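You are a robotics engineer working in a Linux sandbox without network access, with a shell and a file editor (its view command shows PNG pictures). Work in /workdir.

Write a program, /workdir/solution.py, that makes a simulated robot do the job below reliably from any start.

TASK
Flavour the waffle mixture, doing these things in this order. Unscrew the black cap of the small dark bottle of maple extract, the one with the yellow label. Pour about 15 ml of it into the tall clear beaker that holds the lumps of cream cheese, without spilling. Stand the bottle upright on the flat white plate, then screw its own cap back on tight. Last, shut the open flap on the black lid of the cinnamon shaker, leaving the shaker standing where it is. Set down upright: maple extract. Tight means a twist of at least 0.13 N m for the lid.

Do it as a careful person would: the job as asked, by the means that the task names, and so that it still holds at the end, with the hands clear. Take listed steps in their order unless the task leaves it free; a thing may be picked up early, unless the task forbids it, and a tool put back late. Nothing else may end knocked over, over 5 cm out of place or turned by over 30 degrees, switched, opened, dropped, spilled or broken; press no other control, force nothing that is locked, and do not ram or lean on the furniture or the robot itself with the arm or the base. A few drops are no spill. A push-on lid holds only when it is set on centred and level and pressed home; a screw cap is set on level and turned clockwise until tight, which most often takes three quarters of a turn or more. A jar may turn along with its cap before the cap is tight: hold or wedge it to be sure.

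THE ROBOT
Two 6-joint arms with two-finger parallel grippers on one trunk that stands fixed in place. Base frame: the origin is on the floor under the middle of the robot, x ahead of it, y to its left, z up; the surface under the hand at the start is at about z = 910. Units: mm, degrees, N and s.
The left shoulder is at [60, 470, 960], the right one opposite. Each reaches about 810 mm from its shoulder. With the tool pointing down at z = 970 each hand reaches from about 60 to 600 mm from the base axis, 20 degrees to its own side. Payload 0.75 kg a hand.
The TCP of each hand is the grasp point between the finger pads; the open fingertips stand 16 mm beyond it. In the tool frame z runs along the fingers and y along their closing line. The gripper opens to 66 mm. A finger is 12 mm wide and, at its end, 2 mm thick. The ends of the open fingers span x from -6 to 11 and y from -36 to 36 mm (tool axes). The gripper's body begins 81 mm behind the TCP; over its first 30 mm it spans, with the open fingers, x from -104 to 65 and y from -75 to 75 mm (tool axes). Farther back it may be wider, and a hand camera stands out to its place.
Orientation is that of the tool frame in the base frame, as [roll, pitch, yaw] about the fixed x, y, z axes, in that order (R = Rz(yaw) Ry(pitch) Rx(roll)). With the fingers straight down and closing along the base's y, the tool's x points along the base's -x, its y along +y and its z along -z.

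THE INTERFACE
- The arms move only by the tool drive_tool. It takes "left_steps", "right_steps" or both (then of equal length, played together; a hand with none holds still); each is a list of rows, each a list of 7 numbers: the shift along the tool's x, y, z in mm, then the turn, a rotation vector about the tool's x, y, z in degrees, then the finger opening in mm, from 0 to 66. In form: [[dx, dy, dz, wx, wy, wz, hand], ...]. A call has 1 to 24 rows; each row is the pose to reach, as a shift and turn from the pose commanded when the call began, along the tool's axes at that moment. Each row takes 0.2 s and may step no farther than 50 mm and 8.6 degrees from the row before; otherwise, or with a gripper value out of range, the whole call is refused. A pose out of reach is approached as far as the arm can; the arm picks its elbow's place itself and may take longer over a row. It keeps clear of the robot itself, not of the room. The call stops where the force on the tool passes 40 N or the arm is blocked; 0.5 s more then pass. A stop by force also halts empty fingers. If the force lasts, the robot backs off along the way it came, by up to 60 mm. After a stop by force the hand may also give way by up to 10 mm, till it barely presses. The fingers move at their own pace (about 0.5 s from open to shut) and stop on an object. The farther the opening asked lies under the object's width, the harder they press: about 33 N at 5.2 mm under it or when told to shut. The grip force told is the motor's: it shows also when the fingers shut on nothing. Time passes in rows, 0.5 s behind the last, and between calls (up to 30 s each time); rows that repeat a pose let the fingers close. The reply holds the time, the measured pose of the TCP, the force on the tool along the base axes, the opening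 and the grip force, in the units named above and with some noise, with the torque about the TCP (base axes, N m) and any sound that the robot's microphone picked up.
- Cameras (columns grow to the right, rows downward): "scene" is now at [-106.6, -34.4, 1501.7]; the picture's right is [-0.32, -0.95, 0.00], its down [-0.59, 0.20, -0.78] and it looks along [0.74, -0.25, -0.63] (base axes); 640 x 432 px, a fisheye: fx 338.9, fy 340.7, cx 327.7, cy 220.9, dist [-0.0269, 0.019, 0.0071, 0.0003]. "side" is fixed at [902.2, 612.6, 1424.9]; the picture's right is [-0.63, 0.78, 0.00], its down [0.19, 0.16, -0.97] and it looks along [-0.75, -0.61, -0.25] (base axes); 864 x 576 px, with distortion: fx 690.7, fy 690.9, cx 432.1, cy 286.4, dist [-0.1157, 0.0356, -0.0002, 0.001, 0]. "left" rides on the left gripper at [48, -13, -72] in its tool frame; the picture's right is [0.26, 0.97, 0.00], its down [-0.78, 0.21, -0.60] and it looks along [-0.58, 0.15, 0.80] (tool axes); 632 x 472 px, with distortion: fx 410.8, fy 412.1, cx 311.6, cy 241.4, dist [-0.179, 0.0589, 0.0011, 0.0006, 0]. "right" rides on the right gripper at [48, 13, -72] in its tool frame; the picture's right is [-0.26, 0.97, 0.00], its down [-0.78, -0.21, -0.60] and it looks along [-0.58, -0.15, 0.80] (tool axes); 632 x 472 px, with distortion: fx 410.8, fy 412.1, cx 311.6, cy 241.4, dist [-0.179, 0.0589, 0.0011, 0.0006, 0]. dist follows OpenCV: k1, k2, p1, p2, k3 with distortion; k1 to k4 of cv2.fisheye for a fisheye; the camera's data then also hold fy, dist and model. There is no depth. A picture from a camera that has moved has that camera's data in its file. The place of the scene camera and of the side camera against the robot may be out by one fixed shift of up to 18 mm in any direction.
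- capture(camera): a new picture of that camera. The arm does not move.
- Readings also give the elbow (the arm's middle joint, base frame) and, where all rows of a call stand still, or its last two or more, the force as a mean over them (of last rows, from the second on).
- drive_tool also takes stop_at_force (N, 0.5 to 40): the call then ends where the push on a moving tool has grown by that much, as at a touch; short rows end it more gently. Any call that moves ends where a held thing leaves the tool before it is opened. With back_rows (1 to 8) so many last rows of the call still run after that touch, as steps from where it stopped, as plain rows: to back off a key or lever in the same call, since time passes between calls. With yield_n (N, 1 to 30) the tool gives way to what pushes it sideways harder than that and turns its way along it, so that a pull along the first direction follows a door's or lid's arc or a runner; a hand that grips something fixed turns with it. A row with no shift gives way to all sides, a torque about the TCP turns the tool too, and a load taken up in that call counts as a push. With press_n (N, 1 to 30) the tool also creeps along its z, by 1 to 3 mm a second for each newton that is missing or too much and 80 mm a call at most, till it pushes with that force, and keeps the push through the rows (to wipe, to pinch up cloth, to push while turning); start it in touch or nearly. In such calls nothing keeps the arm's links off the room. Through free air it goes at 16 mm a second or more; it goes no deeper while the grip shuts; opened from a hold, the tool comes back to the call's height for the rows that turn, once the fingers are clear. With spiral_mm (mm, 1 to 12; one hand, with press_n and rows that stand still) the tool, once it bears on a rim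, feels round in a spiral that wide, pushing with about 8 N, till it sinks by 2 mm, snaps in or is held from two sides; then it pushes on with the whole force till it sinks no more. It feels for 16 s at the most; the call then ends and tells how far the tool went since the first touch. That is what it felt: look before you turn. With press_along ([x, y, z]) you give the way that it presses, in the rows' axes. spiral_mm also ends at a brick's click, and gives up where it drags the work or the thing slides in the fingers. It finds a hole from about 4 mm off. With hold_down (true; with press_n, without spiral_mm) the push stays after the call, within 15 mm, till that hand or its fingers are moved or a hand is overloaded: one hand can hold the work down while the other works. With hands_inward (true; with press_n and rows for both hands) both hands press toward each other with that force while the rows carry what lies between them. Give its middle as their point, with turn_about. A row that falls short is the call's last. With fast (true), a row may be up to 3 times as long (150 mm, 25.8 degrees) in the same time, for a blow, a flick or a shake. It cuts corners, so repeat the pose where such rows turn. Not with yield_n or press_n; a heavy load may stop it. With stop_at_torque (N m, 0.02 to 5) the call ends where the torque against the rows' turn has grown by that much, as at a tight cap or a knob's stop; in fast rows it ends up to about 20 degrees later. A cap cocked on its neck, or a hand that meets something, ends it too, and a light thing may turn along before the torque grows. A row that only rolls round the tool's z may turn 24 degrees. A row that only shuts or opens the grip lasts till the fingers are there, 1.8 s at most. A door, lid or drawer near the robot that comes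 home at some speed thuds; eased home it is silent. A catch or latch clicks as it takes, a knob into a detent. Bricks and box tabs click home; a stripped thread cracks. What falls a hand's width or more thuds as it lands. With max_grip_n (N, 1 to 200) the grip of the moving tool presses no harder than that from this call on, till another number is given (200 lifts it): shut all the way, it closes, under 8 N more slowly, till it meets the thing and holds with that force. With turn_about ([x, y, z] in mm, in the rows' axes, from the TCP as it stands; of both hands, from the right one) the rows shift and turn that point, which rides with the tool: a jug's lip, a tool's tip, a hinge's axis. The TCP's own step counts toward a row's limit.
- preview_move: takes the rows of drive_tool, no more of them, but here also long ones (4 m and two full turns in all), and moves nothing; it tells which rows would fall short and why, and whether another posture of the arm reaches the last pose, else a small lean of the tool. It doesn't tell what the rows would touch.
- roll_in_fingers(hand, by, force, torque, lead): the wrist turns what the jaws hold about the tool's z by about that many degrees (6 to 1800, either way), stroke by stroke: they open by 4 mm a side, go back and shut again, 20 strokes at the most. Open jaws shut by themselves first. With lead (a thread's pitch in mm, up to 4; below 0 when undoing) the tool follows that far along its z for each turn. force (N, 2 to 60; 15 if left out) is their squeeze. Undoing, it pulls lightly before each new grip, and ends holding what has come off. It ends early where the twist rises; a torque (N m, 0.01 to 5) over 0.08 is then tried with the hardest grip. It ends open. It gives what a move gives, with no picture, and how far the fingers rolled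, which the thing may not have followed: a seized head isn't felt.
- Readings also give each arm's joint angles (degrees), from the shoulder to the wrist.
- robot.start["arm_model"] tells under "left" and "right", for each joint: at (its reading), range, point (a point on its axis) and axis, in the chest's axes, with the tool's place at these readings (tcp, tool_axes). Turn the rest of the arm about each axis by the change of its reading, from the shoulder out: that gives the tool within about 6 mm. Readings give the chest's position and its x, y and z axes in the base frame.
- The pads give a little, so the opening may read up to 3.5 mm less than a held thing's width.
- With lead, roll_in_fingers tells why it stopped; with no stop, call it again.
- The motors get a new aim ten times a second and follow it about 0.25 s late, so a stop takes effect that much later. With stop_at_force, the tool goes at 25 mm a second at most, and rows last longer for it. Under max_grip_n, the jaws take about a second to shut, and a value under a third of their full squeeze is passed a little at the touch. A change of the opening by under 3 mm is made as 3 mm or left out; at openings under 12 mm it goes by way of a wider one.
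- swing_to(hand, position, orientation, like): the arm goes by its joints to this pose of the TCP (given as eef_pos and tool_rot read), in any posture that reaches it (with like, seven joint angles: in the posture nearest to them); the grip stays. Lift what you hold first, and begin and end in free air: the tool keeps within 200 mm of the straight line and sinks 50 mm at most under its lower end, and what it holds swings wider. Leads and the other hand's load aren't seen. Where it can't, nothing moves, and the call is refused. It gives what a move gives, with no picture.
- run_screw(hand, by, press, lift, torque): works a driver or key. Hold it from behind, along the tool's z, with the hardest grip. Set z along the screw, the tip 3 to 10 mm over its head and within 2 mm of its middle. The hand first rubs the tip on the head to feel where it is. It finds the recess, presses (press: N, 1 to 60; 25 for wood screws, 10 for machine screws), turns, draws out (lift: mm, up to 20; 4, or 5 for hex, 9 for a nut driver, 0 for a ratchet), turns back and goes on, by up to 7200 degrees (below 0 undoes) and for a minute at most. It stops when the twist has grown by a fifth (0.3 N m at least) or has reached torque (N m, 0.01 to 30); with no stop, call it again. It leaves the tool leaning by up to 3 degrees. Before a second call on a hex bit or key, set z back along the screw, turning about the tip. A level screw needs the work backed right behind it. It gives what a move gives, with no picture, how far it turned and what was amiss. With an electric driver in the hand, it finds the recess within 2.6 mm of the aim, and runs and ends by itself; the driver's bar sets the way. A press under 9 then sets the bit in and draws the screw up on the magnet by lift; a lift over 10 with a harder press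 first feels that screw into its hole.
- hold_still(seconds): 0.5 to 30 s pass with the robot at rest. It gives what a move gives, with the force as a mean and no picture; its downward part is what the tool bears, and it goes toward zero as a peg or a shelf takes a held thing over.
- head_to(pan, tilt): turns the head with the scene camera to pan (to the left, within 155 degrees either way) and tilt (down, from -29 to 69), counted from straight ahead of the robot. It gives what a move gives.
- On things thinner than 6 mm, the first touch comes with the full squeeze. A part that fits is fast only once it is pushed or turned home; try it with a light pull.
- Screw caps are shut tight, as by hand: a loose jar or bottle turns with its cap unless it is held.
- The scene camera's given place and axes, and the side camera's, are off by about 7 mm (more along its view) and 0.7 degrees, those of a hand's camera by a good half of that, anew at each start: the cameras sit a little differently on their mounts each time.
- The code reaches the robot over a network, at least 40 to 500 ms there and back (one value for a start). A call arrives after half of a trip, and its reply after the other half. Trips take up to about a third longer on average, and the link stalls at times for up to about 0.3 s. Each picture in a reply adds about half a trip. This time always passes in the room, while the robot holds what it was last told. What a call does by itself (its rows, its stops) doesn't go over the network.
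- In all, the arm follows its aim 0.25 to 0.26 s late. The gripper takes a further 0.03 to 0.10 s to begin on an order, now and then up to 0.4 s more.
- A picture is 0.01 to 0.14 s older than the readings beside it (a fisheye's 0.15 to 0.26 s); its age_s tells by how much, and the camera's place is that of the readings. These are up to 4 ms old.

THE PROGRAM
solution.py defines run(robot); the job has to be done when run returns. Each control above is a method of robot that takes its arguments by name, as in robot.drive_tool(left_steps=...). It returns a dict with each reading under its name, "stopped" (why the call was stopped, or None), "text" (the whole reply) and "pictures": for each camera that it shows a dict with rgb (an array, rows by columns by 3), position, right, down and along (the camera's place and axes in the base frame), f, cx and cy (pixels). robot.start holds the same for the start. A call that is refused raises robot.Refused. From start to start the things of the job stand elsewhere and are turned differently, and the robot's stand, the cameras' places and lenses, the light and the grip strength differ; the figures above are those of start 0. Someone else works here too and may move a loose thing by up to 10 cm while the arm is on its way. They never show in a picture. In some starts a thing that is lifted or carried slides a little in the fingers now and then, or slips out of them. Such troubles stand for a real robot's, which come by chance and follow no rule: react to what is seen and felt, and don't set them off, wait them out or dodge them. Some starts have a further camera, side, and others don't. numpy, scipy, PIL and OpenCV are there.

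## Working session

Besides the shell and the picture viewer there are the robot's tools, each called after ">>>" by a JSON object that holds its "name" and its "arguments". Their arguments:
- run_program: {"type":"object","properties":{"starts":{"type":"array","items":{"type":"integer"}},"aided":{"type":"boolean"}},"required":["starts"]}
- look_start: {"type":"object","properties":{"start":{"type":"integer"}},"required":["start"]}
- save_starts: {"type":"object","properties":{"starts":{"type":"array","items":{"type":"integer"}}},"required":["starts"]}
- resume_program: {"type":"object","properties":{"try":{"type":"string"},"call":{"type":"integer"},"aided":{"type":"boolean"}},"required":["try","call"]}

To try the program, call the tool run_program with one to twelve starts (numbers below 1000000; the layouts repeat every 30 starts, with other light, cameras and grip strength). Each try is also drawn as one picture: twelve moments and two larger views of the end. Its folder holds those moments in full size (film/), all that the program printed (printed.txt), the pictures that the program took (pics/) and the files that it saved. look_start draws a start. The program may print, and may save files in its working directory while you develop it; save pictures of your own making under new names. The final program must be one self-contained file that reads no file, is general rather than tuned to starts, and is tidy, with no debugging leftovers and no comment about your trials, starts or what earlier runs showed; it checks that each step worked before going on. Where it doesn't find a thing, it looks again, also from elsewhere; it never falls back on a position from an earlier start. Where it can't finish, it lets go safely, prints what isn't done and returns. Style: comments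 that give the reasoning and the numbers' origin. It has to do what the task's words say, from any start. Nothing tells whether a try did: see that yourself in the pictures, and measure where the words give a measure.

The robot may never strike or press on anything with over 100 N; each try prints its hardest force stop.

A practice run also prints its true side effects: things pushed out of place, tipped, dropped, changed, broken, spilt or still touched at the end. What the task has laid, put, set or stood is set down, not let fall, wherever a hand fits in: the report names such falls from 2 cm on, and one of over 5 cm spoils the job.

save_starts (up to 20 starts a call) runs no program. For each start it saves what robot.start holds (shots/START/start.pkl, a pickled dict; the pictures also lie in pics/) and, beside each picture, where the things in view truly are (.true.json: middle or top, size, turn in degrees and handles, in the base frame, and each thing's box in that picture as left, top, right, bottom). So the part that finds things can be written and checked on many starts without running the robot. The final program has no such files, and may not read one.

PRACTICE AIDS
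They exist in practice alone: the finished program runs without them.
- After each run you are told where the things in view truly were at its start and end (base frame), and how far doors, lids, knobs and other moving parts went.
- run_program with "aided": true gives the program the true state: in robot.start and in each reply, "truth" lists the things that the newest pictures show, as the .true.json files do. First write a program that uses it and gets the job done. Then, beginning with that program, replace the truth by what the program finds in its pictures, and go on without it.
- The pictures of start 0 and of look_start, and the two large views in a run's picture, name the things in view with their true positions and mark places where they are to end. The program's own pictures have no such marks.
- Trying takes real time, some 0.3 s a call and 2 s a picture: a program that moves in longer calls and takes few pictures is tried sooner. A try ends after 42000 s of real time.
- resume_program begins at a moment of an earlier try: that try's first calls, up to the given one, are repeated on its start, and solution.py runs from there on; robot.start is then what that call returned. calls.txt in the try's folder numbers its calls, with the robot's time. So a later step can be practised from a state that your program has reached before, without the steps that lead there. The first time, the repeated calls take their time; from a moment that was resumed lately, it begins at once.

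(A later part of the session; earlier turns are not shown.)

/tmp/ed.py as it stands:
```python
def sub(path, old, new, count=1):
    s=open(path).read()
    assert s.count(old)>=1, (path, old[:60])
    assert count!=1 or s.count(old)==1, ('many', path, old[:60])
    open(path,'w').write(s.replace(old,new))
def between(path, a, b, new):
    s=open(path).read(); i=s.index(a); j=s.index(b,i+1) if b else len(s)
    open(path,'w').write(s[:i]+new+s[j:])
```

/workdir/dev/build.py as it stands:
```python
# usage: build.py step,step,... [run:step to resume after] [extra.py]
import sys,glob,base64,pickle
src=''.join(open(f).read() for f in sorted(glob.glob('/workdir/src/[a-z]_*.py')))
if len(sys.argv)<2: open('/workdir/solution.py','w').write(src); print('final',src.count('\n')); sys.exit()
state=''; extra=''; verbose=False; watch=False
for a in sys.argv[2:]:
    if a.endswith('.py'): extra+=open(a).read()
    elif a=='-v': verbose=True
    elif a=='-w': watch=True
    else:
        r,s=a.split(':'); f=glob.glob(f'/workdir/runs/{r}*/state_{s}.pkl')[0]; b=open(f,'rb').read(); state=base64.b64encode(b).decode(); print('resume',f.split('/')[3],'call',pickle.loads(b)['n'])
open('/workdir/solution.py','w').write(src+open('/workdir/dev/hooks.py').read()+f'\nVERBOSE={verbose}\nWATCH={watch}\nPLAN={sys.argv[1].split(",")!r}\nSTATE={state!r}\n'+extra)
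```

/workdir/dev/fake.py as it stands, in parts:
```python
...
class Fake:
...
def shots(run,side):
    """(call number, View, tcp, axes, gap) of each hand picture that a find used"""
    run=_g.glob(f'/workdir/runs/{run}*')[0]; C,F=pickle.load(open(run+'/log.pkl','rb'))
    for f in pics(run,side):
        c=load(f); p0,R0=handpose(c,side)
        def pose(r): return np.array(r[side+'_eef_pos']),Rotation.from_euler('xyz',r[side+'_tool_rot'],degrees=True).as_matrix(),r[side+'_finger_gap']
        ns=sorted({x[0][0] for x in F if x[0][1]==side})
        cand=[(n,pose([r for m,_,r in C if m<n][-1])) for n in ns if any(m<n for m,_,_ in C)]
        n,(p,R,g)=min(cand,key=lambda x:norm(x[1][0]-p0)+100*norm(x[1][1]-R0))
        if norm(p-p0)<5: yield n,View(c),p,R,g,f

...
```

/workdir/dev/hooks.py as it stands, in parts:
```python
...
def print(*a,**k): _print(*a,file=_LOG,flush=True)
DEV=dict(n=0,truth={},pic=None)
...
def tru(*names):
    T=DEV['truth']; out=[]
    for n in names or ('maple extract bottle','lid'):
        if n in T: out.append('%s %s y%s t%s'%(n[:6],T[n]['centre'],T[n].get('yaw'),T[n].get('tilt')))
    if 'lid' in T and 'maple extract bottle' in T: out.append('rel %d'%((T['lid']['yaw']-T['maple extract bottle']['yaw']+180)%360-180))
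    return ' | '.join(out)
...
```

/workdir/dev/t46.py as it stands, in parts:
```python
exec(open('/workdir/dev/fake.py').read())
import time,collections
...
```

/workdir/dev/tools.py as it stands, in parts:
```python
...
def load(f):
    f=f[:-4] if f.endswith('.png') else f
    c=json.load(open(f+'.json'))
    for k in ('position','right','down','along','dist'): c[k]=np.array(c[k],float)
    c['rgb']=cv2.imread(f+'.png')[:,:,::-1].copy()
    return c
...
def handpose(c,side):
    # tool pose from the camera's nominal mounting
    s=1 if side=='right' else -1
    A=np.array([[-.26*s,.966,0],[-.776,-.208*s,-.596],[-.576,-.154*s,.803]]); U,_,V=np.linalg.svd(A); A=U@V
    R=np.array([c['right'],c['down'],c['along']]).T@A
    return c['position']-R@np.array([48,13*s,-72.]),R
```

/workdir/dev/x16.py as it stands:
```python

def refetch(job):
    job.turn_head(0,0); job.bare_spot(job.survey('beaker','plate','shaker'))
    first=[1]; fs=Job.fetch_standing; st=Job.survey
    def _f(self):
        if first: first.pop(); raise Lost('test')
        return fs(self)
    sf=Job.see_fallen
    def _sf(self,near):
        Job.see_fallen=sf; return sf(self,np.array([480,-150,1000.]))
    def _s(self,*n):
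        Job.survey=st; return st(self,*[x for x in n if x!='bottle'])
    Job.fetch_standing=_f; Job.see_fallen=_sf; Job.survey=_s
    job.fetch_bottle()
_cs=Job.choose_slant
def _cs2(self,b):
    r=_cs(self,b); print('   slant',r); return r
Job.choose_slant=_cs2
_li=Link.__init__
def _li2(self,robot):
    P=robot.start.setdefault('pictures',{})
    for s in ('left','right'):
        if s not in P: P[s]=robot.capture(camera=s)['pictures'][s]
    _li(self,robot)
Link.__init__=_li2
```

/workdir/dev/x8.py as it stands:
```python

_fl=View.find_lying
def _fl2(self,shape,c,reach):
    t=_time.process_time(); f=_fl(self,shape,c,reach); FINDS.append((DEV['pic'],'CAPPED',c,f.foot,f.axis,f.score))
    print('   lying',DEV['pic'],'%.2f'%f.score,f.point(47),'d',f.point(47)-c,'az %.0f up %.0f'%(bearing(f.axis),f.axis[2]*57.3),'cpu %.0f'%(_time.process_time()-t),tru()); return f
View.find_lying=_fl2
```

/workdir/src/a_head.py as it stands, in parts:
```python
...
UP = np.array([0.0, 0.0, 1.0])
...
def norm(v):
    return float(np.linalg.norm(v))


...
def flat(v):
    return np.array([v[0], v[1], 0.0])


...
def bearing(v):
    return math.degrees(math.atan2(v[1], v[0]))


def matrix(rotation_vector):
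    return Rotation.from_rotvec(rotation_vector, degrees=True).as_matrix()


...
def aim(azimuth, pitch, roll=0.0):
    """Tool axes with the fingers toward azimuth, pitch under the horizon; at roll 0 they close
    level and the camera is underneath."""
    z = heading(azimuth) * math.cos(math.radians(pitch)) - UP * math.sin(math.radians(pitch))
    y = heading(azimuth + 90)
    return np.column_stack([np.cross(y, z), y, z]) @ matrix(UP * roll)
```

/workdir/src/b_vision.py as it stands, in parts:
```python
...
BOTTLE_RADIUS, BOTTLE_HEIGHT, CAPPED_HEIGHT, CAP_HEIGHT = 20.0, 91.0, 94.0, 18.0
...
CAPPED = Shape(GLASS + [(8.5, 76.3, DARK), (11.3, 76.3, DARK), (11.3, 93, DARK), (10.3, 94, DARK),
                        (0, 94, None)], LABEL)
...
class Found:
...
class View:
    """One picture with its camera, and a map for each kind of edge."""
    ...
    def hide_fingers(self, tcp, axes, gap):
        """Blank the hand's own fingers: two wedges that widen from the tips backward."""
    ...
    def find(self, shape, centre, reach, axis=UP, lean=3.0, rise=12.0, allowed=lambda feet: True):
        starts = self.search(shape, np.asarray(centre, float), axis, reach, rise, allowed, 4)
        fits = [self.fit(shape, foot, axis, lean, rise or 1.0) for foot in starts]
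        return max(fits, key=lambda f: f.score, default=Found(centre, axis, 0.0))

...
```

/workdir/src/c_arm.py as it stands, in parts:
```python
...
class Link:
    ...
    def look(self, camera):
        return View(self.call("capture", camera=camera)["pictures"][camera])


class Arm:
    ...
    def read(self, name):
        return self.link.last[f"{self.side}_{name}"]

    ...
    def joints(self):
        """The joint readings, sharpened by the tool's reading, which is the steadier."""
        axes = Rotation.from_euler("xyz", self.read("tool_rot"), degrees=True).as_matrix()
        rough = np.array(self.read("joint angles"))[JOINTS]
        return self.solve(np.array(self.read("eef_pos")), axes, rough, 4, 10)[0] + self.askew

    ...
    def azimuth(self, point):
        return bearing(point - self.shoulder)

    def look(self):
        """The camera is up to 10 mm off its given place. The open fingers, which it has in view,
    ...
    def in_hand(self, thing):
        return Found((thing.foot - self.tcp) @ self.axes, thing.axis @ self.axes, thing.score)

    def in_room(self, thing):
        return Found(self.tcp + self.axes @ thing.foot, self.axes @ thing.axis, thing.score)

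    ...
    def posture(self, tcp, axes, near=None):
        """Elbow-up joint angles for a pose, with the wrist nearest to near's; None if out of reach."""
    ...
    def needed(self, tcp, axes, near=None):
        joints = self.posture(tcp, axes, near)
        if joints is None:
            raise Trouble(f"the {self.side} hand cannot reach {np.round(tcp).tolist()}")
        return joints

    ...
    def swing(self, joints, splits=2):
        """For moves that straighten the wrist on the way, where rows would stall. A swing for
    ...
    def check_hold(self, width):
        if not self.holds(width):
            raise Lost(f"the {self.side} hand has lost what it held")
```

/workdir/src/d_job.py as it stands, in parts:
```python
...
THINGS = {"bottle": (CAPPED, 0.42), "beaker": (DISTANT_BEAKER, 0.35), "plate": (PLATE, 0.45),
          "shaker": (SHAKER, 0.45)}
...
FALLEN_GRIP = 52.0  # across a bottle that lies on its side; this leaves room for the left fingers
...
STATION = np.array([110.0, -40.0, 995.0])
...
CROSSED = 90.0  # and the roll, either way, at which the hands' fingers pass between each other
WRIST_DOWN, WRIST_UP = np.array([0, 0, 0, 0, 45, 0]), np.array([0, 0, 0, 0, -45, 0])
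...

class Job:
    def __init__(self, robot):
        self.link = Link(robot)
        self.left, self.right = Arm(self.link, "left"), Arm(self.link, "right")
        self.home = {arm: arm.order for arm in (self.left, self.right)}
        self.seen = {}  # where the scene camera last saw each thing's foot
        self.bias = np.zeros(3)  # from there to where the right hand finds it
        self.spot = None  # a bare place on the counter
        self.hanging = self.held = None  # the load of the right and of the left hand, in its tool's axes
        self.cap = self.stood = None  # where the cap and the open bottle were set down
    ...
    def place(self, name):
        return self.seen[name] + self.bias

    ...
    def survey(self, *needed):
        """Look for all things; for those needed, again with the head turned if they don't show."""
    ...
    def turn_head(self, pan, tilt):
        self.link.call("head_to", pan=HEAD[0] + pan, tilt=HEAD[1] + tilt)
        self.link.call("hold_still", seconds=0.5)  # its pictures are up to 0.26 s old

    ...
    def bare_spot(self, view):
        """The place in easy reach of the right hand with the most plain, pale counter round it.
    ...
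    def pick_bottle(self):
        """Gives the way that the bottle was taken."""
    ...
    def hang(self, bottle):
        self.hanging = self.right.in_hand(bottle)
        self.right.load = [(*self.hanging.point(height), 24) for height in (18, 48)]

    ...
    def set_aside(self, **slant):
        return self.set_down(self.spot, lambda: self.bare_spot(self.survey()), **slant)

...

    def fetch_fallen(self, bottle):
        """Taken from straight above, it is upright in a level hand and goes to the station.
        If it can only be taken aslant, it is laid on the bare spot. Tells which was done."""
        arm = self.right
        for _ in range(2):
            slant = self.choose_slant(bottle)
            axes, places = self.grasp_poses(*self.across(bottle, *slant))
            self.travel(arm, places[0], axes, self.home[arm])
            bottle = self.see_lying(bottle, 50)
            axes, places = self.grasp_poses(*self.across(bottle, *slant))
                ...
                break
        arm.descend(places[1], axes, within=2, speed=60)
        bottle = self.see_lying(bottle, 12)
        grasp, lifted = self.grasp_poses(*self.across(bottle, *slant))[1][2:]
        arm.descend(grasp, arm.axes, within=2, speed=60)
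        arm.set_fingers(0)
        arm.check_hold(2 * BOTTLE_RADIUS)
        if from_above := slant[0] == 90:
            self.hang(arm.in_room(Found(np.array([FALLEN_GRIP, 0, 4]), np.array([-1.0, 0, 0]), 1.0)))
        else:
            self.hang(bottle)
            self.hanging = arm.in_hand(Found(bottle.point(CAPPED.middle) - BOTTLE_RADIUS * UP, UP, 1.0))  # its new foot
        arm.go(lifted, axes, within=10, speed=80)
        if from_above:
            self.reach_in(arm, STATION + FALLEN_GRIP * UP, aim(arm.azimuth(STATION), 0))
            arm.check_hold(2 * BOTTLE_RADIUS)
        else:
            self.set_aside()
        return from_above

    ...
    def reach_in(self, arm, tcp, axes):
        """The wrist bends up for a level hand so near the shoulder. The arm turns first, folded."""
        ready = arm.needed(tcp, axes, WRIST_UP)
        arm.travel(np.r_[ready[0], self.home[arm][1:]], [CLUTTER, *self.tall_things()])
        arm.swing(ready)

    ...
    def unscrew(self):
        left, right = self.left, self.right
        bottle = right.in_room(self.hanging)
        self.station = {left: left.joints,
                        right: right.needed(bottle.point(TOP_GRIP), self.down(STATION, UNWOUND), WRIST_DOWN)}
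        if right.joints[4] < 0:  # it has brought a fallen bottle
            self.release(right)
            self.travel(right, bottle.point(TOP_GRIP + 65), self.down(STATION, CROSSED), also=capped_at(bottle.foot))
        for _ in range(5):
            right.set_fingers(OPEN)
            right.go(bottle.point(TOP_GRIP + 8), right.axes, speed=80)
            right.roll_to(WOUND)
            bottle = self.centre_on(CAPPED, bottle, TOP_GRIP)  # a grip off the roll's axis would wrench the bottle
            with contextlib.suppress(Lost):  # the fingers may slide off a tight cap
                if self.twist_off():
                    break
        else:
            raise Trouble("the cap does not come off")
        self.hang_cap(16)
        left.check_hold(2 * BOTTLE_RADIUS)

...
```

View /workdir/m1.png

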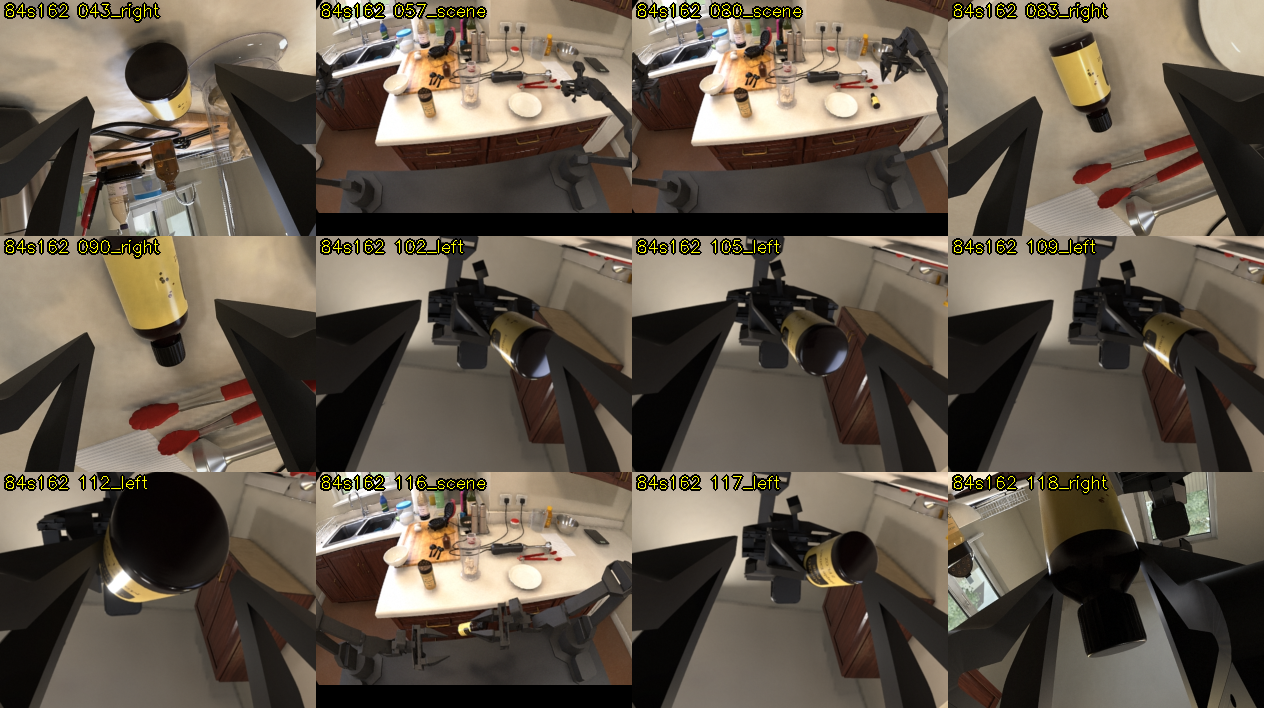

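```bash
cd /workdir; sed -n '70,82p' runs/084_start162/calls.txt; sed -n '143,160p' src/b_vision.py; grep -n "def find_lying" -A32 src/b_vision.py; grep -n "    def find(" -A40 src/b_vision.py; cat >> dev/x16.py <<'E'
def shot(job):
    job.link.look('scene'); job.right.look(); print('SHOT',job.right.tcp,job.right.gap,tru())
E
python3 dev/build.py shot dev/x4.py dev/x8.py dev/x16.py
```

```text
70 128.6 s drive_tool
71 129.1 s capture
72 131.6 s drive_tool
73 132.8 s drive_tool
74 134.5 s drive_tool
75 137.4 s drive_tool
76 142.6 s drive_tool
77 146.7 s swing_to
78 150.0 s drive_tool
79 154.4 s swing_to
80 154.9 s capture
81 157.7 s drive_tool
82 159.1 s drive_tool
    """The inside of a cap has about a tenth of its rim's brightness; its top has half or more."""
    inner = np.vstack([ring(radius, CAP_HEIGHT, range(0, 360, 15)) for radius in (3, 5, 7)])
    rim = ring(10, CAP_HEIGHT, range(0, 360, 10))
    inner, rim = (view.at(view.light, cap.foot + points) for points in (inner, rim))
    return np.nanpercentile(inner, 25) < 0.27 * np.nanmedian(rim)


# Sizes are measured from pictures of the things themselves.
BOTTLE_RADIUS, BOTTLE_HEIGHT, CAPPED_HEIGHT, CAP_HEIGHT = 20.0, 91.0, 94.0, 18.0
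GLASS = [(0, 0, DARK), (17.6, 0, DARK), (20.1, 2.5, DARK), (20.1, 6.3, YELLOW), (20.1, 55.2, DARK),
         (18.7, 61.6, DARK), (15.1, 65.6, DARK), (11.9, 69.5, DARK), (8.5, 74, DARK)]
LABEL = [(20.1, 6.3, YELLOW, -1, 65), (20.1, 55.2, YELLOW, 1, 65)]
CAPPED = Shape(GLASS + [(8.5, 76.3, DARK), (11.3, 76.3, DARK), (11.3, 93, DARK), (10.3, 94, DARK),
                        (0, 94, None)], LABEL)
UNCAPPED = Shape(GLASS + [(8.5, 91, DARK), (0, 91, None)], LABEL + [(20.1, 55.2, DARK, -1, 80)], 1.5)
LABELLED, LABELLED_SIDE = (Shape([(20.1, 6.3, YELLOW), (20.1, 55.2, None)], LABEL, filling=filling)
                           for filling in (None, label_ends))  # these show among black fingers too
CAP, LONE_CAP = (Shape([(0, 0, DARK), (11.3, 0, DARK), (11.3, 16.8, DARK), (10.3, 17.8, DARK), (0, 17.8, None)],
377:    def find_lying(self, shape, centre, reach):
378-        """A thing on its side, pointing any way, with its middle level with centre and within reach."""
379-        pixel = norm(self.eye - centre) / self.focal
380-        step = max(2 * pixel, 2.0)
381-        grid = np.array([(x, y, 0) for x, y in itertools.product(np.arange(-reach, reach, step), repeat=2)])
382-        fits = []
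383-        for axis in map(heading, range(0, 360, 15)):
384-            foot = centre - shape.middle * axis
385-            frame = self.frame(foot, axis)
386-            points, outward, kinds = (part[::3] for part in shape.outline(*(frame @ (self.eye - foot))[::2]))
387-            pixels, across = self.lay(foot + grid[:, None] + points @ frame, outward @ frame)
388-            scores = self.rate(shape, None, self.edges(pixels, across, kinds, 0.8 * step / pixel), kinds)
389-            fits.append(self.fit(shape, foot + grid[np.argmax(scores)], axis, lean=4, rise=20))
390-        return max(fits, key=lambda f: f.score)
372:    def find(self, shape, centre, reach, axis=UP, lean=3.0, rise=12.0, allowed=lambda feet: True):
373-        starts = self.search(shape, np.asarray(centre, float), axis, reach, rise, allowed, 4)
374-        fits = [self.fit(shape, foot, axis, lean, rise or 1.0) for foot in starts]
375-        return max(fits, key=lambda f: f.score, default=Found(centre, axis, 0.0))
376-
377-    def find_lying(self, shape, centre, reach):
378-        """A thing on its side, pointing any way, with its middle level with centre and within reach."""
379-        pixel = norm(self.eye - centre) / self.focal
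380-        step = max(2 * pixel, 2.0)
381-        grid = np.array([(x, y, 0) for x, y in itertools.product(np.arange(-reach, reach, step), repeat=2)])
382-        fits = []
383-        for axis in map(heading, range(0, 360, 15)):
384-            foot = centre - shape.middle * axis
385-            frame = self.frame(foot, axis)
386-            points, outward, kinds = (part[::3] for part in shape.outline(*(frame @ (self.eye - foot))[::2]))
387-            pixels, across = self.lay(foot + grid[:, None] + points @ frame, outward @ frame)
388-            scores = self.rate(shape, None, self.edges(pixels, across, kinds, 0.8 * step / pixel), kinds)
389-            fits.append(self.fit(shape, foot + grid[np.argmax(scores)], axis, lean=4, rise=20))
390-        return max(fits, key=lambda f: f.score)
```

>>> {"name": "resume_program", "arguments": {"try": "084_start162", "call": 75, "aided": true}}

```text
start 162: the program ran to its end; ended at 140 s after 4 calls; force stops 0; side effects: extract tipped; extract is still touched; picture: runs/085_start162/film.png
truly, at the start (base frame, mm): maple extract bottle middle [498.0, -167.0, 955.0], turned -158.0 degrees; mixing beaker middle [479.0, -65.0, 1005.0], turned 83.0 degrees; side plate middle [410.0, -331.0, 920.0], turned -4.0 degrees; cinnamon shaker flap middle [429.0, 130.0, 1055.0], turned to 88.0 degrees (shut 0.0, open 110.0); tongs middle [564.0, -481.0, 925.0], turned -90.0 degrees; cinnamon shaker cap middle [430.0, 130.0, 1029.0], turned -90.0 degrees; lid middle [498.0, -167.0, 995.0], turned -158.0 degrees; cereal bowl middle [614.0, 327.0, 962.0], turned -90.0 degrees; cinnamon shaker middle [430.0, 130.0, 972.0], turned -90.0 degrees; stick blender middle [625.0, -391.0, 940.0], turned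 -90.0 degrees; blender button middle [625.0, -282.0, 969.0], slid to -0.0 (shut 0.0, open 3.0)
truly, at the end (base frame, mm): maple extract bottle middle [409.0, -532.0, 1020.0], turned 78.0 degrees; mixing beaker middle [479.0, -65.0, 1005.0], turned 83.0 degrees; side plate middle [410.0, -331.0, 920.0], turned -4.0 degrees; cinnamon shaker flap middle [429.0, 130.0, 1055.0], turned to 88.0 degrees (shut 0.0, open 110.0); lid middle [448.0, -540.0, 1020.0], turned 78.0 degrees; tongs middle [564.0, -481.0, 925.0], turned -90.0 degrees; stick blender middle [625.0, -391.0, 940.0], turned -90.0 degrees; blender button middle [625.0, -282.0, 969.0], slid to -0.0 (shut 0.0, open 3.0); paper towel middle [690.0, -688.0, 911.0], its own corners [[553.0, -618.0, 911.0], [558.0, -768.0, 911.0], [827.0, -758.0, 911.0], [822.0, -608.0, 911.0]], 100% lying open; left gadget drawer middle [497.0, -343.0, 758.0], slid to 0.0 (shut 0.0, open 360.0); right gadget drawer middle [497.0, -749.0, 758.0], slid to 0.0 (shut 0.0, open 360.0); cinnamon shaker cap middle [430.0, 130.0, 1029.0], turned -90.0 degrees; cereal bowl middle [614.0, 327.0, 962.0], turned -90.0 degrees; cinnamon shaker middle [430.0, 130.0, 972.0], turned -90.0 degrees; blender cord middle [745.0, -263.0, 931.0]
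truly, parts that move: cinnamon shaker flap turns from 0 (shut) to 110 (open) degrees: 88 at the start, 88 to 88 on the way, 88 at the end; blender button slides from 0 (shut) to 3 (open) mm: -0 at the start, -0 to -0 on the way, -0 at the end; left gadget drawer slides from 0 (shut) to 360 (open) mm: 0 at the start, 0 to 0 on the way, 0 at the end; right gadget drawer slides from 0 (shut) to 360 (open) mm: 0 at the start, 0 to 0 on the way, 0 at the end
```

>>> {"name": "resume_program", "arguments": {"try": "084_start162", "call": 76, "aided": true}}

```text
start 162: the program ran to its end; ended at 145 s after 4 calls; force stops 0; side effects: extract tipped; extract is still touched; picture: runs/086_start162/film.png
truly, at the start (base frame, mm): maple extract bottle middle [498.0, -167.0, 955.0], turned -158.0 degrees; mixing beaker middle [479.0, -65.0, 1005.0], turned 83.0 degrees; side plate middle [410.0, -331.0, 920.0], turned -4.0 degrees; cinnamon shaker flap middle [429.0, 130.0, 1055.0], turned to 88.0 degrees (shut 0.0, open 110.0); tongs middle [564.0, -481.0, 925.0], turned -90.0 degrees; cinnamon shaker cap middle [430.0, 130.0, 1029.0], turned -90.0 degrees; lid middle [498.0, -167.0, 995.0], turned -158.0 degrees; cereal bowl middle [614.0, 327.0, 962.0], turned -90.0 degrees; cinnamon shaker middle [430.0, 130.0, 972.0], turned -90.0 degrees; stick blender middle [625.0, -391.0, 940.0], turned -90.0 degrees; blender button middle [625.0, -282.0, 969.0], slid to -0.0 (shut 0.0, open 3.0)
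truly, at the end (base frame, mm): maple extract bottle middle [79.0, -233.0, 1163.0], turned -174.0 degrees; mixing beaker middle [479.0, -65.0, 1005.0], turned 83.0 degrees; side plate middle [410.0, -331.0, 920.0], turned -4.0 degrees; cinnamon shaker flap middle [429.0, 130.0, 1055.0], turned to 88.0 degrees (shut 0.0, open 110.0); lid middle [82.0, -193.0, 1164.0], turned -174.0 degrees; cinnamon shaker cap middle [430.0, 130.0, 1029.0], turned -90.0 degrees; cereal bowl middle [614.0, 327.0, 962.0], turned -90.0 degrees; cinnamon shaker middle [430.0, 130.0, 972.0], turned -90.0 degrees
truly, parts that move: cinnamon shaker flap turns from 0 (shut) to 110 (open) degrees: 88 at the start, 88 to 88 on the way, 88 at the end; blender button slides from 0 (shut) to 3 (open) mm: -0 at the start, -0 to -0 on the way, -0 at the end; left gadget drawer slides from 0 (shut) to 360 (open) mm: 0 at the start, 0 to 0 on the way, 0 at the end; right gadget drawer slides from 0 (shut) to 360 (open) mm: 0 at the start, 0 to 0 on the way, 0 at the end
```

```bash
cd /workdir; python3 - <<'E'
exec(open('/tmp/ed.py').read())
p='/workdir/src/d_job.py'
sub(p,'''    def fetch_fallen(self, bottle):
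''','''    def hold_upright(self):
        """Bring the bottle that is held across to the station. It may swivel between the fingers on
        the way, foot first; the hand then pitches down by as much."""
        arm = self.right
        self.reach_in(arm, STATION + FALLEN_GRIP * UP, aim(arm.azimuth(STATION), 0))
        arm.check_hold(2 * BOTTLE_RADIUS)
        view = arm.look()
        guesses = (arm.in_room(held_across(swivel)) for swivel in range(0, 106, 15))
        seen = max((view.find(CAPPED, guess.foot, 8, guess.axis, lean=8) for guess in guesses), key=lambda f: f.score)
        seen = arm.in_hand(seen)
        if seen.score > 0.3 and (swivel := bearing(-seen.axis[::2])) > 8:
            self.hang(arm.in_room(seen))
            axes = aim(arm.azimuth(STATION), swivel)
            arm.swing(arm.needed(STATION - axes @ seen.foot, axes))

    def fetch_fallen(self, bottle):
''')
sub(p,"self.hang(arm.in_room(Found(np.array([FALLEN_GRIP, 0, 4]), np.array([-1.0, 0, 0]), 1.0)))","self.hang(arm.in_room(held_across(0)))")
sub(p,"""            self.reach_in(arm, STATION + FALLEN_GRIP * UP, aim(arm.azimuth(STATION), 0))
            arm.check_hold(2 * BOTTLE_RADIUS)
        else:
            self.set_aside()""","""            self.hold_upright()
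        else:
            self.set_aside()""")
sub(p,'''class Job:
''','''def held_across(swivel):
    """A bottle picked up from its side, in the tool's axes, with its foot swivelled toward the fingertips."""
    axis = matrix([0, -swivel, 0]) @ [-1, 0, 0]
    return Found(4 * UP - FALLEN_GRIP * axis, axis, 1.0)


class Job:
''')
sub(p,"if right.joints[4] < 0:  # it has brought a fallen bottle","if abs(right.joints[5]) < CROSSED / 2:  # it has brought a fallen bottle")
E
cat > dev/t48.py <<'E'
exec(open('/workdir/dev/fake.py').read())
import time
print(held_across(90).axis,held_across(90).foot)
j=Job(Fake(0)); a=j.right
for sw in (0,15,30,45,60,79,90,100):
    axes=aim(a.azimuth(STATION),sw); print(sw,a.posture(STATION-axes@held_across(sw).foot,axes,WRIST_UP))
for f in ['084_start162/pics/118_right']+[glob.glob(f'/workdir/runs/{r}_start162/pics/*_right.png') and sorted(glob.glob(f'/workdir/runs/{r}_start162/pics/*_right.png'))[-1][14:] for r in ('085','086')]:
    c=load('/workdir/runs/'+f); p,R=handpose(c,'right'); v=View(c); v.hide_fingers(p,R,37); t=time.time(); out=[]
    for sw in range(0,106,15):
        g=held_across(sw); s=v.find(CAPPED,p+R@g.foot,8,R@g.axis,lean=8); out.append('%d:%.0f/%.2f'%(sw,bearing(-(s.axis@R)[::2]),s.score))
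    print(f,out,round(time.time()-t,1))
E
python3 dev/t48.py
```

```text
[-0.  0. -1.] [ 0.  0. 56.]
0 [ 83.4  -6.9 143.4   0.  -46.5  -0.1]
15 [ 83.4 -13.8 137.3   0.  -18.5  -0.1]
30 [ 83.4 -14.9 127.7  -0.    7.3   0. ]
45 [ 83.4 -11.5 115.9  -0.   30.6  -0. ]
60 [ 83.4  -4.8 102.6   0.   52.3  -0. ]
79 [83.4  6.8 84.   0.  78.3 -0. ]
90 [83.4 14.7 72.3  0.  93.1 -0. ]
100 [ 83.4  22.7  60.9   0.  106.5  -0. ]
084_start162/pics/118_right ['0:-1/0.22', '15:16/0.21', '30:38/0.31', '45:53/0.44', '60:56/0.40', '75:74/0.34', '90:84/0.25', '105:102/0.21'] 1.8
085_start162/pics/101_right.png ['0:-0/0.85', '15:-0/0.85', '30:21/0.26', '45:39/0.21', '60:61/0.20', '75:70/0.14', '90:91/0.22', '105:108/0.27'] 0.6
086_start162/pics/104_right.png ['0:0/0.42', '15:3/0.31', '30:21/0.29', '45:36/0.23', '60:57/0.17', '75:68/0.12', '90:92/0.21', '105:106/0.19'] 0.7
```

```bash
cd /workdir; cat >> dev/x16.py <<'E'
def upright(job):
    a=job.right; job.seen=dict(beaker=np.array([479,-65,910.]),shaker=np.array([430,130,910.]),plate=np.array([410,-331,910.]))
    job.home[a]=np.r_[0,a.order[1:]]; a.opening=0; a.hang=None; job.hang(a.in_room(held_across(0)))
    job.reach_in=lambda arm,t,x: (job.__dict__.pop('reach_in'), arm.swing(arm.needed(t,x,WRIST_UP)))
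    job.hold_upright()
_hu=Job.hold_upright
def _hu2(self):
    _hu(self); print('UPRIGHT',DEV['n'],self.right.joints,self.hanging.foot,self.hanging.axis*57.3,tru())
Job.hold_upright=_hu2
E
python3 dev/build.py upright,hand_to_left,unscrew dev/x4.py dev/x8.py dev/x16.py; awk 'length>120' src/*.py
```

```text
(no output)
```

>>> {"name": "resume_program", "arguments": {"try": "084_start162", "call": 76, "aided": true}}

```text
start 162: the program ran to its end; ended at 216 s after 34 calls; force stops 0; side effects: extract is still touched; extract/cap is still touched; picture: runs/087_start162/film.png
truly, at the start (base frame, mm): maple extract bottle middle [498.0, -167.0, 955.0], turned -158.0 degrees; mixing beaker middle [479.0, -65.0, 1005.0], turned 83.0 degrees; side plate middle [410.0, -331.0, 920.0], turned -4.0 degrees; cinnamon shaker flap middle [429.0, 130.0, 1055.0], turned to 88.0 degrees (shut 0.0, open 110.0); tongs middle [564.0, -481.0, 925.0], turned -90.0 degrees; cinnamon shaker cap middle [430.0, 130.0, 1029.0], turned -90.0 degrees; lid middle [498.0, -167.0, 995.0], turned -158.0 degrees; cereal bowl middle [614.0, 327.0, 962.0], turned -90.0 degrees; cinnamon shaker middle [430.0, 130.0, 972.0], turned -90.0 degrees; stick blender middle [625.0, -391.0, 940.0], turned -90.0 degrees; blender button middle [625.0, -282.0, 969.0], slid to -0.0 (shut 0.0, open 3.0)
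truly, at the end (base frame, mm): maple extract bottle middle [125.0, -46.0, 1020.0], turned -111.0 degrees; mixing beaker middle [479.0, -65.0, 1005.0], turned 83.0 degrees; side plate middle [410.0, -331.0, 920.0], turned -4.0 degrees; cinnamon shaker flap middle [429.0, 130.0, 1055.0], turned to 88.0 degrees (shut 0.0, open 110.0); lid middle [128.0, -42.0, 1083.0], turned -143.0 degrees; cinnamon shaker cap middle [430.0, 130.0, 1029.0], turned -90.0 degrees; cinnamon shaker middle [430.0, 130.0, 972.0], turned -90.0 degrees; cream cheese lump middle [479.0, -69.0, 939.0]; cream cheese slice middle [494.0, -67.0, 971.0]
truly, parts that move: cinnamon shaker flap turns from 0 (shut) to 110 (open) degrees: 88 at the start, 88 to 88 on the way, 88 at the end; blender button slides from 0 (shut) to 3 (open) mm: -0 at the start, -0 to -0 on the way, -0 at the end; left gadget drawer slides from 0 (shut) to 360 (open) mm: 0 at the start, 0 to 0 on the way, 0 at the end; right gadget drawer slides from 0 (shut) to 360 (open) mm: 0 at the start, 0 to 0 on the way, 0 at the end; cutlery drawer slides from 0 (shut) to 360 (open) mm: 0 at the start, 0 to 0 on the way, 0 at the end
```

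```bash
cd /workdir; cut -c1-200 runs/087_start162/log.txt | head -32
```

```text
   find (2, 'right') CAPPED 0.62 [113.  -32.6 993.5] d [2.9 3.5 1.3] lean [-0.7 -0.2]
   find (2, 'right') CAPPED 0.60 [112.9 -31.4 993.9] d [ 1.1 -8.7  0.1] lean [-0.5 -1.2]
   find (2, 'right') CAPPED 0.42 [113.5 -25.3 996.3] d [  0.2 -15.1  -2.6] lean [-1.1 -7.5]
   find (2, 'right') CAPPED 0.21 [116.6   4.4 995. ] d [  2.    3.8 -12.1] lean [ -4.8 -36.6]
   find (2, 'right') CAPPED 0.23 [ 116.3   19.7 1014.1] d [ 0.8 10.8 -3.6] lean [ -3.3 -48.3]
   find (2, 'right') CAPPED 0.20 [ 115.1    3.1 1024. ] d [ -1.1 -11.1  -6.2] lean [ -3.3 -54.5]
   find (2, 'right') CAPPED 0.19 [ 115.9   10.1 1044.9] d [-0.6 -6.   1.2] lean [ -4.3 -57.1]
   find (2, 'right') CAPPED 0.22 [ 115.9   12.5 1059.8] d [-0.4 -1.9  2.7] lean [ -3.7 -55.4]
UPRIGHT 2 [ 83.6  -6.  142.7   0.5 -46.   -0.4] [52. -0.  4.] [-57.3  -0.   -0. ] maple  [127.0, -44.0, 1027.0] y-112.0 t4 | lid [128.0, -42.0, 1067.0] y-112.0 t4 | rel 0
== upright call 2 t 147.6 real 9 maple  [127.0, -44.0, 1027.0] y-112.0 t4 | lid [128.0, -42.0, 1067.0] y-112.0 t4 | rel 0
   find (5, 'left') LABELLED_SIDE 0.74 [140.4 -35.2 990.5] d [30.3  0.8 -1.6] lean [10.3  3.5]
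   find (7, 'left') LABELLED_SIDE 0.83 [135.1 -36.7 991.9] d [-5.3 -1.5  1.4] lean [9.5 2.9]
   find (10, 'left') LABELLED_SIDE 0.68 [133.3 -44.5 992.2] d [-1.8 -7.7  0.3] lean [8.4 6.9]
   fingers 0 12 left [ 136.7  -42.  1014. ] q [ 80.2  15.7 127.3  -4.  -59.2  11.4] lead [ 0.3 -0.2 -0.7 -0.  -0.3 -0.1] gap 35.8 F [0.0, 15.2, 2.0] T -0.36
== hand_to_left call 12 t 170.1 real 33 maple  [126.0, -45.0, 1023.0] y-112.0 t5 | lid [128.0, -43.0, 1063.0] y-112.0 t5 | rel 0
   fingers 66 13 right [ 109.7  -40.8 1040.7] q [ 83.5  -5.8 143.1   0.3 -46.2  -0.1] lead [-0.1 -0.4 -0.4 -0.3 -0.3  0.1] gap 65.8 F [0.7, -2.5, 0.9] T 0.01
   fingers 66 18 right [ 110.4  -34.3 1142. ] q [ 83.4  21.5  44.    0.1 114.4  89.7] lead [ 0.1 -0.1 -1.  -0.   0.5  0.3] gap 65.8 F [-1.2, -19.9, -15.3] T 0.08
   find (23, 'right') CAPPED 0.37 [123.9 -32.6 980.3] d [14.1  5.1 -8.3] lean [0.2 1.8]
   find (28, 'right') CAPPED 0.48 [123.6 -33.6 979.8] d [-0.4 -1.1 -0.6] lean [0.  1.7]
   centred CAPPED calls 6 moved [ 15.7   5.9 -18.5] miss [ 0.1 -1.1  1.4] lean [-0.6 -0.1] sc 0.48
   fingers 0 29 right [ 123.9  -30.4 1070.8] q [ 81.9  19.6  61.3  -0.2 101.5 162.8] lead [-0.1 -0.3 -0.7  0.   0.1  0.1] gap 21.6 F [-1.4, -9.9, 1.1] T 0.02
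   hang_cap 16.0
== unscrew call 32 t 215.9 real 75 maple  [125.0, -46.0, 1020.0] y-111.0 t6 | lid [128.0, -42.0, 1083.0] y-143.0 t4 | rel -32
```

```bash
cd /workdir; cat >> dev/x16.py <<'E'
def fake_swivel(job):
    job.turn_head(0,0); job.bare_spot(job.survey(*THINGS))
    p=job.place('bottle'); r=norm(flat(p-job.right.shoulder))
    th=80 if r<430 else 65 if r<470 else 50 if r<505 else 35 if r<555 else 22
    print('THETA',th,r); job.choose_grasp=lambda f,b:(th,0,0,56.)
    job.pick_bottle(); job.hang(job.right.in_room(held_across(0))); job.hold_upright()
E
python3 dev/build.py fake_swivel,hand_to_left,unscrew dev/x4.py dev/x8.py dev/x16.py
```

```text
(no output)
```

```bash
cd /workdir; ls; ls runs | tail -5; wc -l src/*.py; cat dev/x16.py; diff src_bak_1620/d_job.py src/d_job.py
```

```text
__pycache__
dev
log.txt
m1.png
m2.png
pics
runs
shots
solution.py
src
src_bak_0100
src_bak_0140
src_bak_0700
src_bak_1030
src_bak_1400
src_bak_1530
src_bak_1620
src_bak_1845
src_bak_2230
start0
tab.py
083_start162
084_start162
085_start162
086_start162
087_start162
   78 src/a_head.py
  390 src/b_vision.py
  372 src/c_arm.py
  526 src/d_job.py
  116 src/e_pour.py
  268 src/f_cap.py
   62 src/g_flap.py
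   37 src/h_run.py
 1849 total

def refetch(job):
    job.turn_head(0,0); job.bare_spot(job.survey('beaker','plate','shaker'))
    first=[1]; fs=Job.fetch_standing; st=Job.survey
    def _f(self):
        if first: first.pop(); raise Lost('test')
        return fs(self)
    sf=Job.see_fallen
    def _sf(self,near):
        Job.see_fallen=sf; return sf(self,np.array([480,-150,1000.]))
    def _s(self,*n):
        Job.survey=st; return st(self,*[x for x in n if x!='bottle'])
    Job.fetch_standing=_f; Job.see_fallen=_sf; Job.survey=_s
    job.fetch_bottle()
_cs=Job.choose_slant
def _cs2(self,b):
    r=_cs(self,b); print('   slant',r); return r
Job.choose_slant=_cs2
_li=Link.__init__
def _li2(self,robot):
    P=robot.start.setdefault('pictures',{})
    for s in ('left','right'):
        if s not in P: P[s]=robot.capture(camera=s)['pictures'][s]
    _li(self,robot)
Link.__init__=_li2
def shot(job):
    job.link.look('scene'); job.right.look(); print('SHOT',job.right.tcp,job.right.gap,tru())
def upright(job):
    a=job.right; job.seen=dict(beaker=np.array([479,-65,910.]),shaker=np.array([430,130,910.]),plate=np.array([410,-331,910.]))
    job.home[a]=np.r_[0,a.order[1:]]; a.opening=0; a.hang=None; job.hang(a.in_room(held_across(0)))
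    job.reach_in=lambda arm,t,x: (job.__dict__.pop('reach_in'), arm.swing(arm.needed(t,x,WRIST_UP)))
    job.hold_upright()
_hu=Job.hold_upright
def _hu2(self):
    _hu(self); print('UPRIGHT',DEV['n'],self.right.joints,self.hanging.foot,self.hanging.axis*57.3,tru())
Job.hold_upright=_hu2
def fake_swivel(job):
    job.turn_head(0,0); job.bare_spot(job.survey(*THINGS))
    p=job.place('bottle'); r=norm(flat(p-job.right.shoulder))
    th=80 if r<430 else 65 if r<470 else 50 if r<505 else 35 if r<555 else 22
    print('THETA',th,r); job.choose_grasp=lambda f,b:(th,0,0,56.)
    job.pick_bottle(); job.hang(job.right.in_room(held_across(0))); job.hold_upright()
47a48,53
> def held_across(swivel):
>     """A bottle picked up from its side, in the tool's axes, with its foot swivelled toward the fingertips."""
>     axis = matrix([0, -swivel, 0]) @ [-1, 0, 0]
>     return Found(4 * UP - FALLEN_GRIP * axis, axis, 1.0)
> 
> 
321c327
<     def across(self, bottle, pitch, swerve):
---
>     def across(self, bottle, pitch, swerve, along):
324c330
<         under = bottle.point(FALLEN_GRIP if pitch == 90 else 35) - BOTTLE_RADIUS * UP
---
>         under = bottle.point(along) - BOTTLE_RADIUS * UP
332c338,339
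<         """The pitch and swerve to take a lying bottle: from above, or with the fingertips nearly level."""
---
>         """The pitch, swerve and place along a lying bottle to take it: from above, or else with the
>         fingertips nearly level, by the middle of its body or, in a tight place, by either end."""
338c345,347
<         for slant in [(90, 0), *sorted(itertools.product((75, 62, 50), range(-60, 61, 10)), key=dip)]:
---
>         aslant = [sorted(itertools.product((75, 62, 50), range(-60, 61, 10), [along]), key=dip)
>                   for along in (35, 15, 50)]
>         for slant in itertools.chain([(90, 0, FALLEN_GRIP)], *aslant):
348a358,372
>     def hold_upright(self):
>         """Bring the bottle that is held across to the station. It may swivel between the fingers on
>         the way, foot first; the hand then pitches down by as much."""
>         arm = self.right
>         self.reach_in(arm, STATION + FALLEN_GRIP * UP, aim(arm.azimuth(STATION), 0))
>         arm.check_hold(2 * BOTTLE_RADIUS)
>         view = arm.look()
>         guesses = (arm.in_room(held_across(swivel)) for swivel in range(0, 106, 15))
>         seen = max((view.find(CAPPED, guess.foot, 8, guess.axis, lean=8) for guess in guesses), key=lambda f: f.score)
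>         seen = arm.in_hand(seen)
>         if seen.score > 0.3 and (swivel := bearing(-seen.axis[::2])) > 8:
>             self.hang(arm.in_room(seen))
>             axes = aim(arm.azimuth(STATION), swivel)
>             arm.swing(arm.needed(STATION - axes @ seen.foot, axes))
> 
362,363c386,387
<         under, way = self.across(self.see_lying(bottle, 12), *slant)
<         grasp, lifted = self.grasp_poses(under, way)[1][2:]
---
>         bottle = self.see_lying(bottle, 12)
>         grasp, lifted = self.grasp_poses(*self.across(bottle, *slant))[1][2:]
368c392
<             self.hang(arm.in_room(Found(np.array([FALLEN_GRIP, 0, 4]), np.array([-1.0, 0, 0]), 1.0)))
---
>             self.hang(arm.in_room(held_across(0)))
370c394,395
<             self.hang(Found(under, UP, 1.0))
---
>             self.hang(bottle)
>             self.hanging = arm.in_hand(Found(bottle.point(CAPPED.middle) - BOTTLE_RADIUS * UP, UP, 1.0))  # its new foot
373,374c398
<             self.reach_in(arm, STATION + FALLEN_GRIP * UP, aim(arm.azimuth(STATION), 0))
<             arm.check_hold(2 * BOTTLE_RADIUS)
---
>             self.hold_upright()
457c481
<         if right.joints[4] < 0:  # it has brought a fallen bottle
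---
>         if abs(right.joints[5]) < CROSSED / 2:  # it has brought a fallen bottle
```

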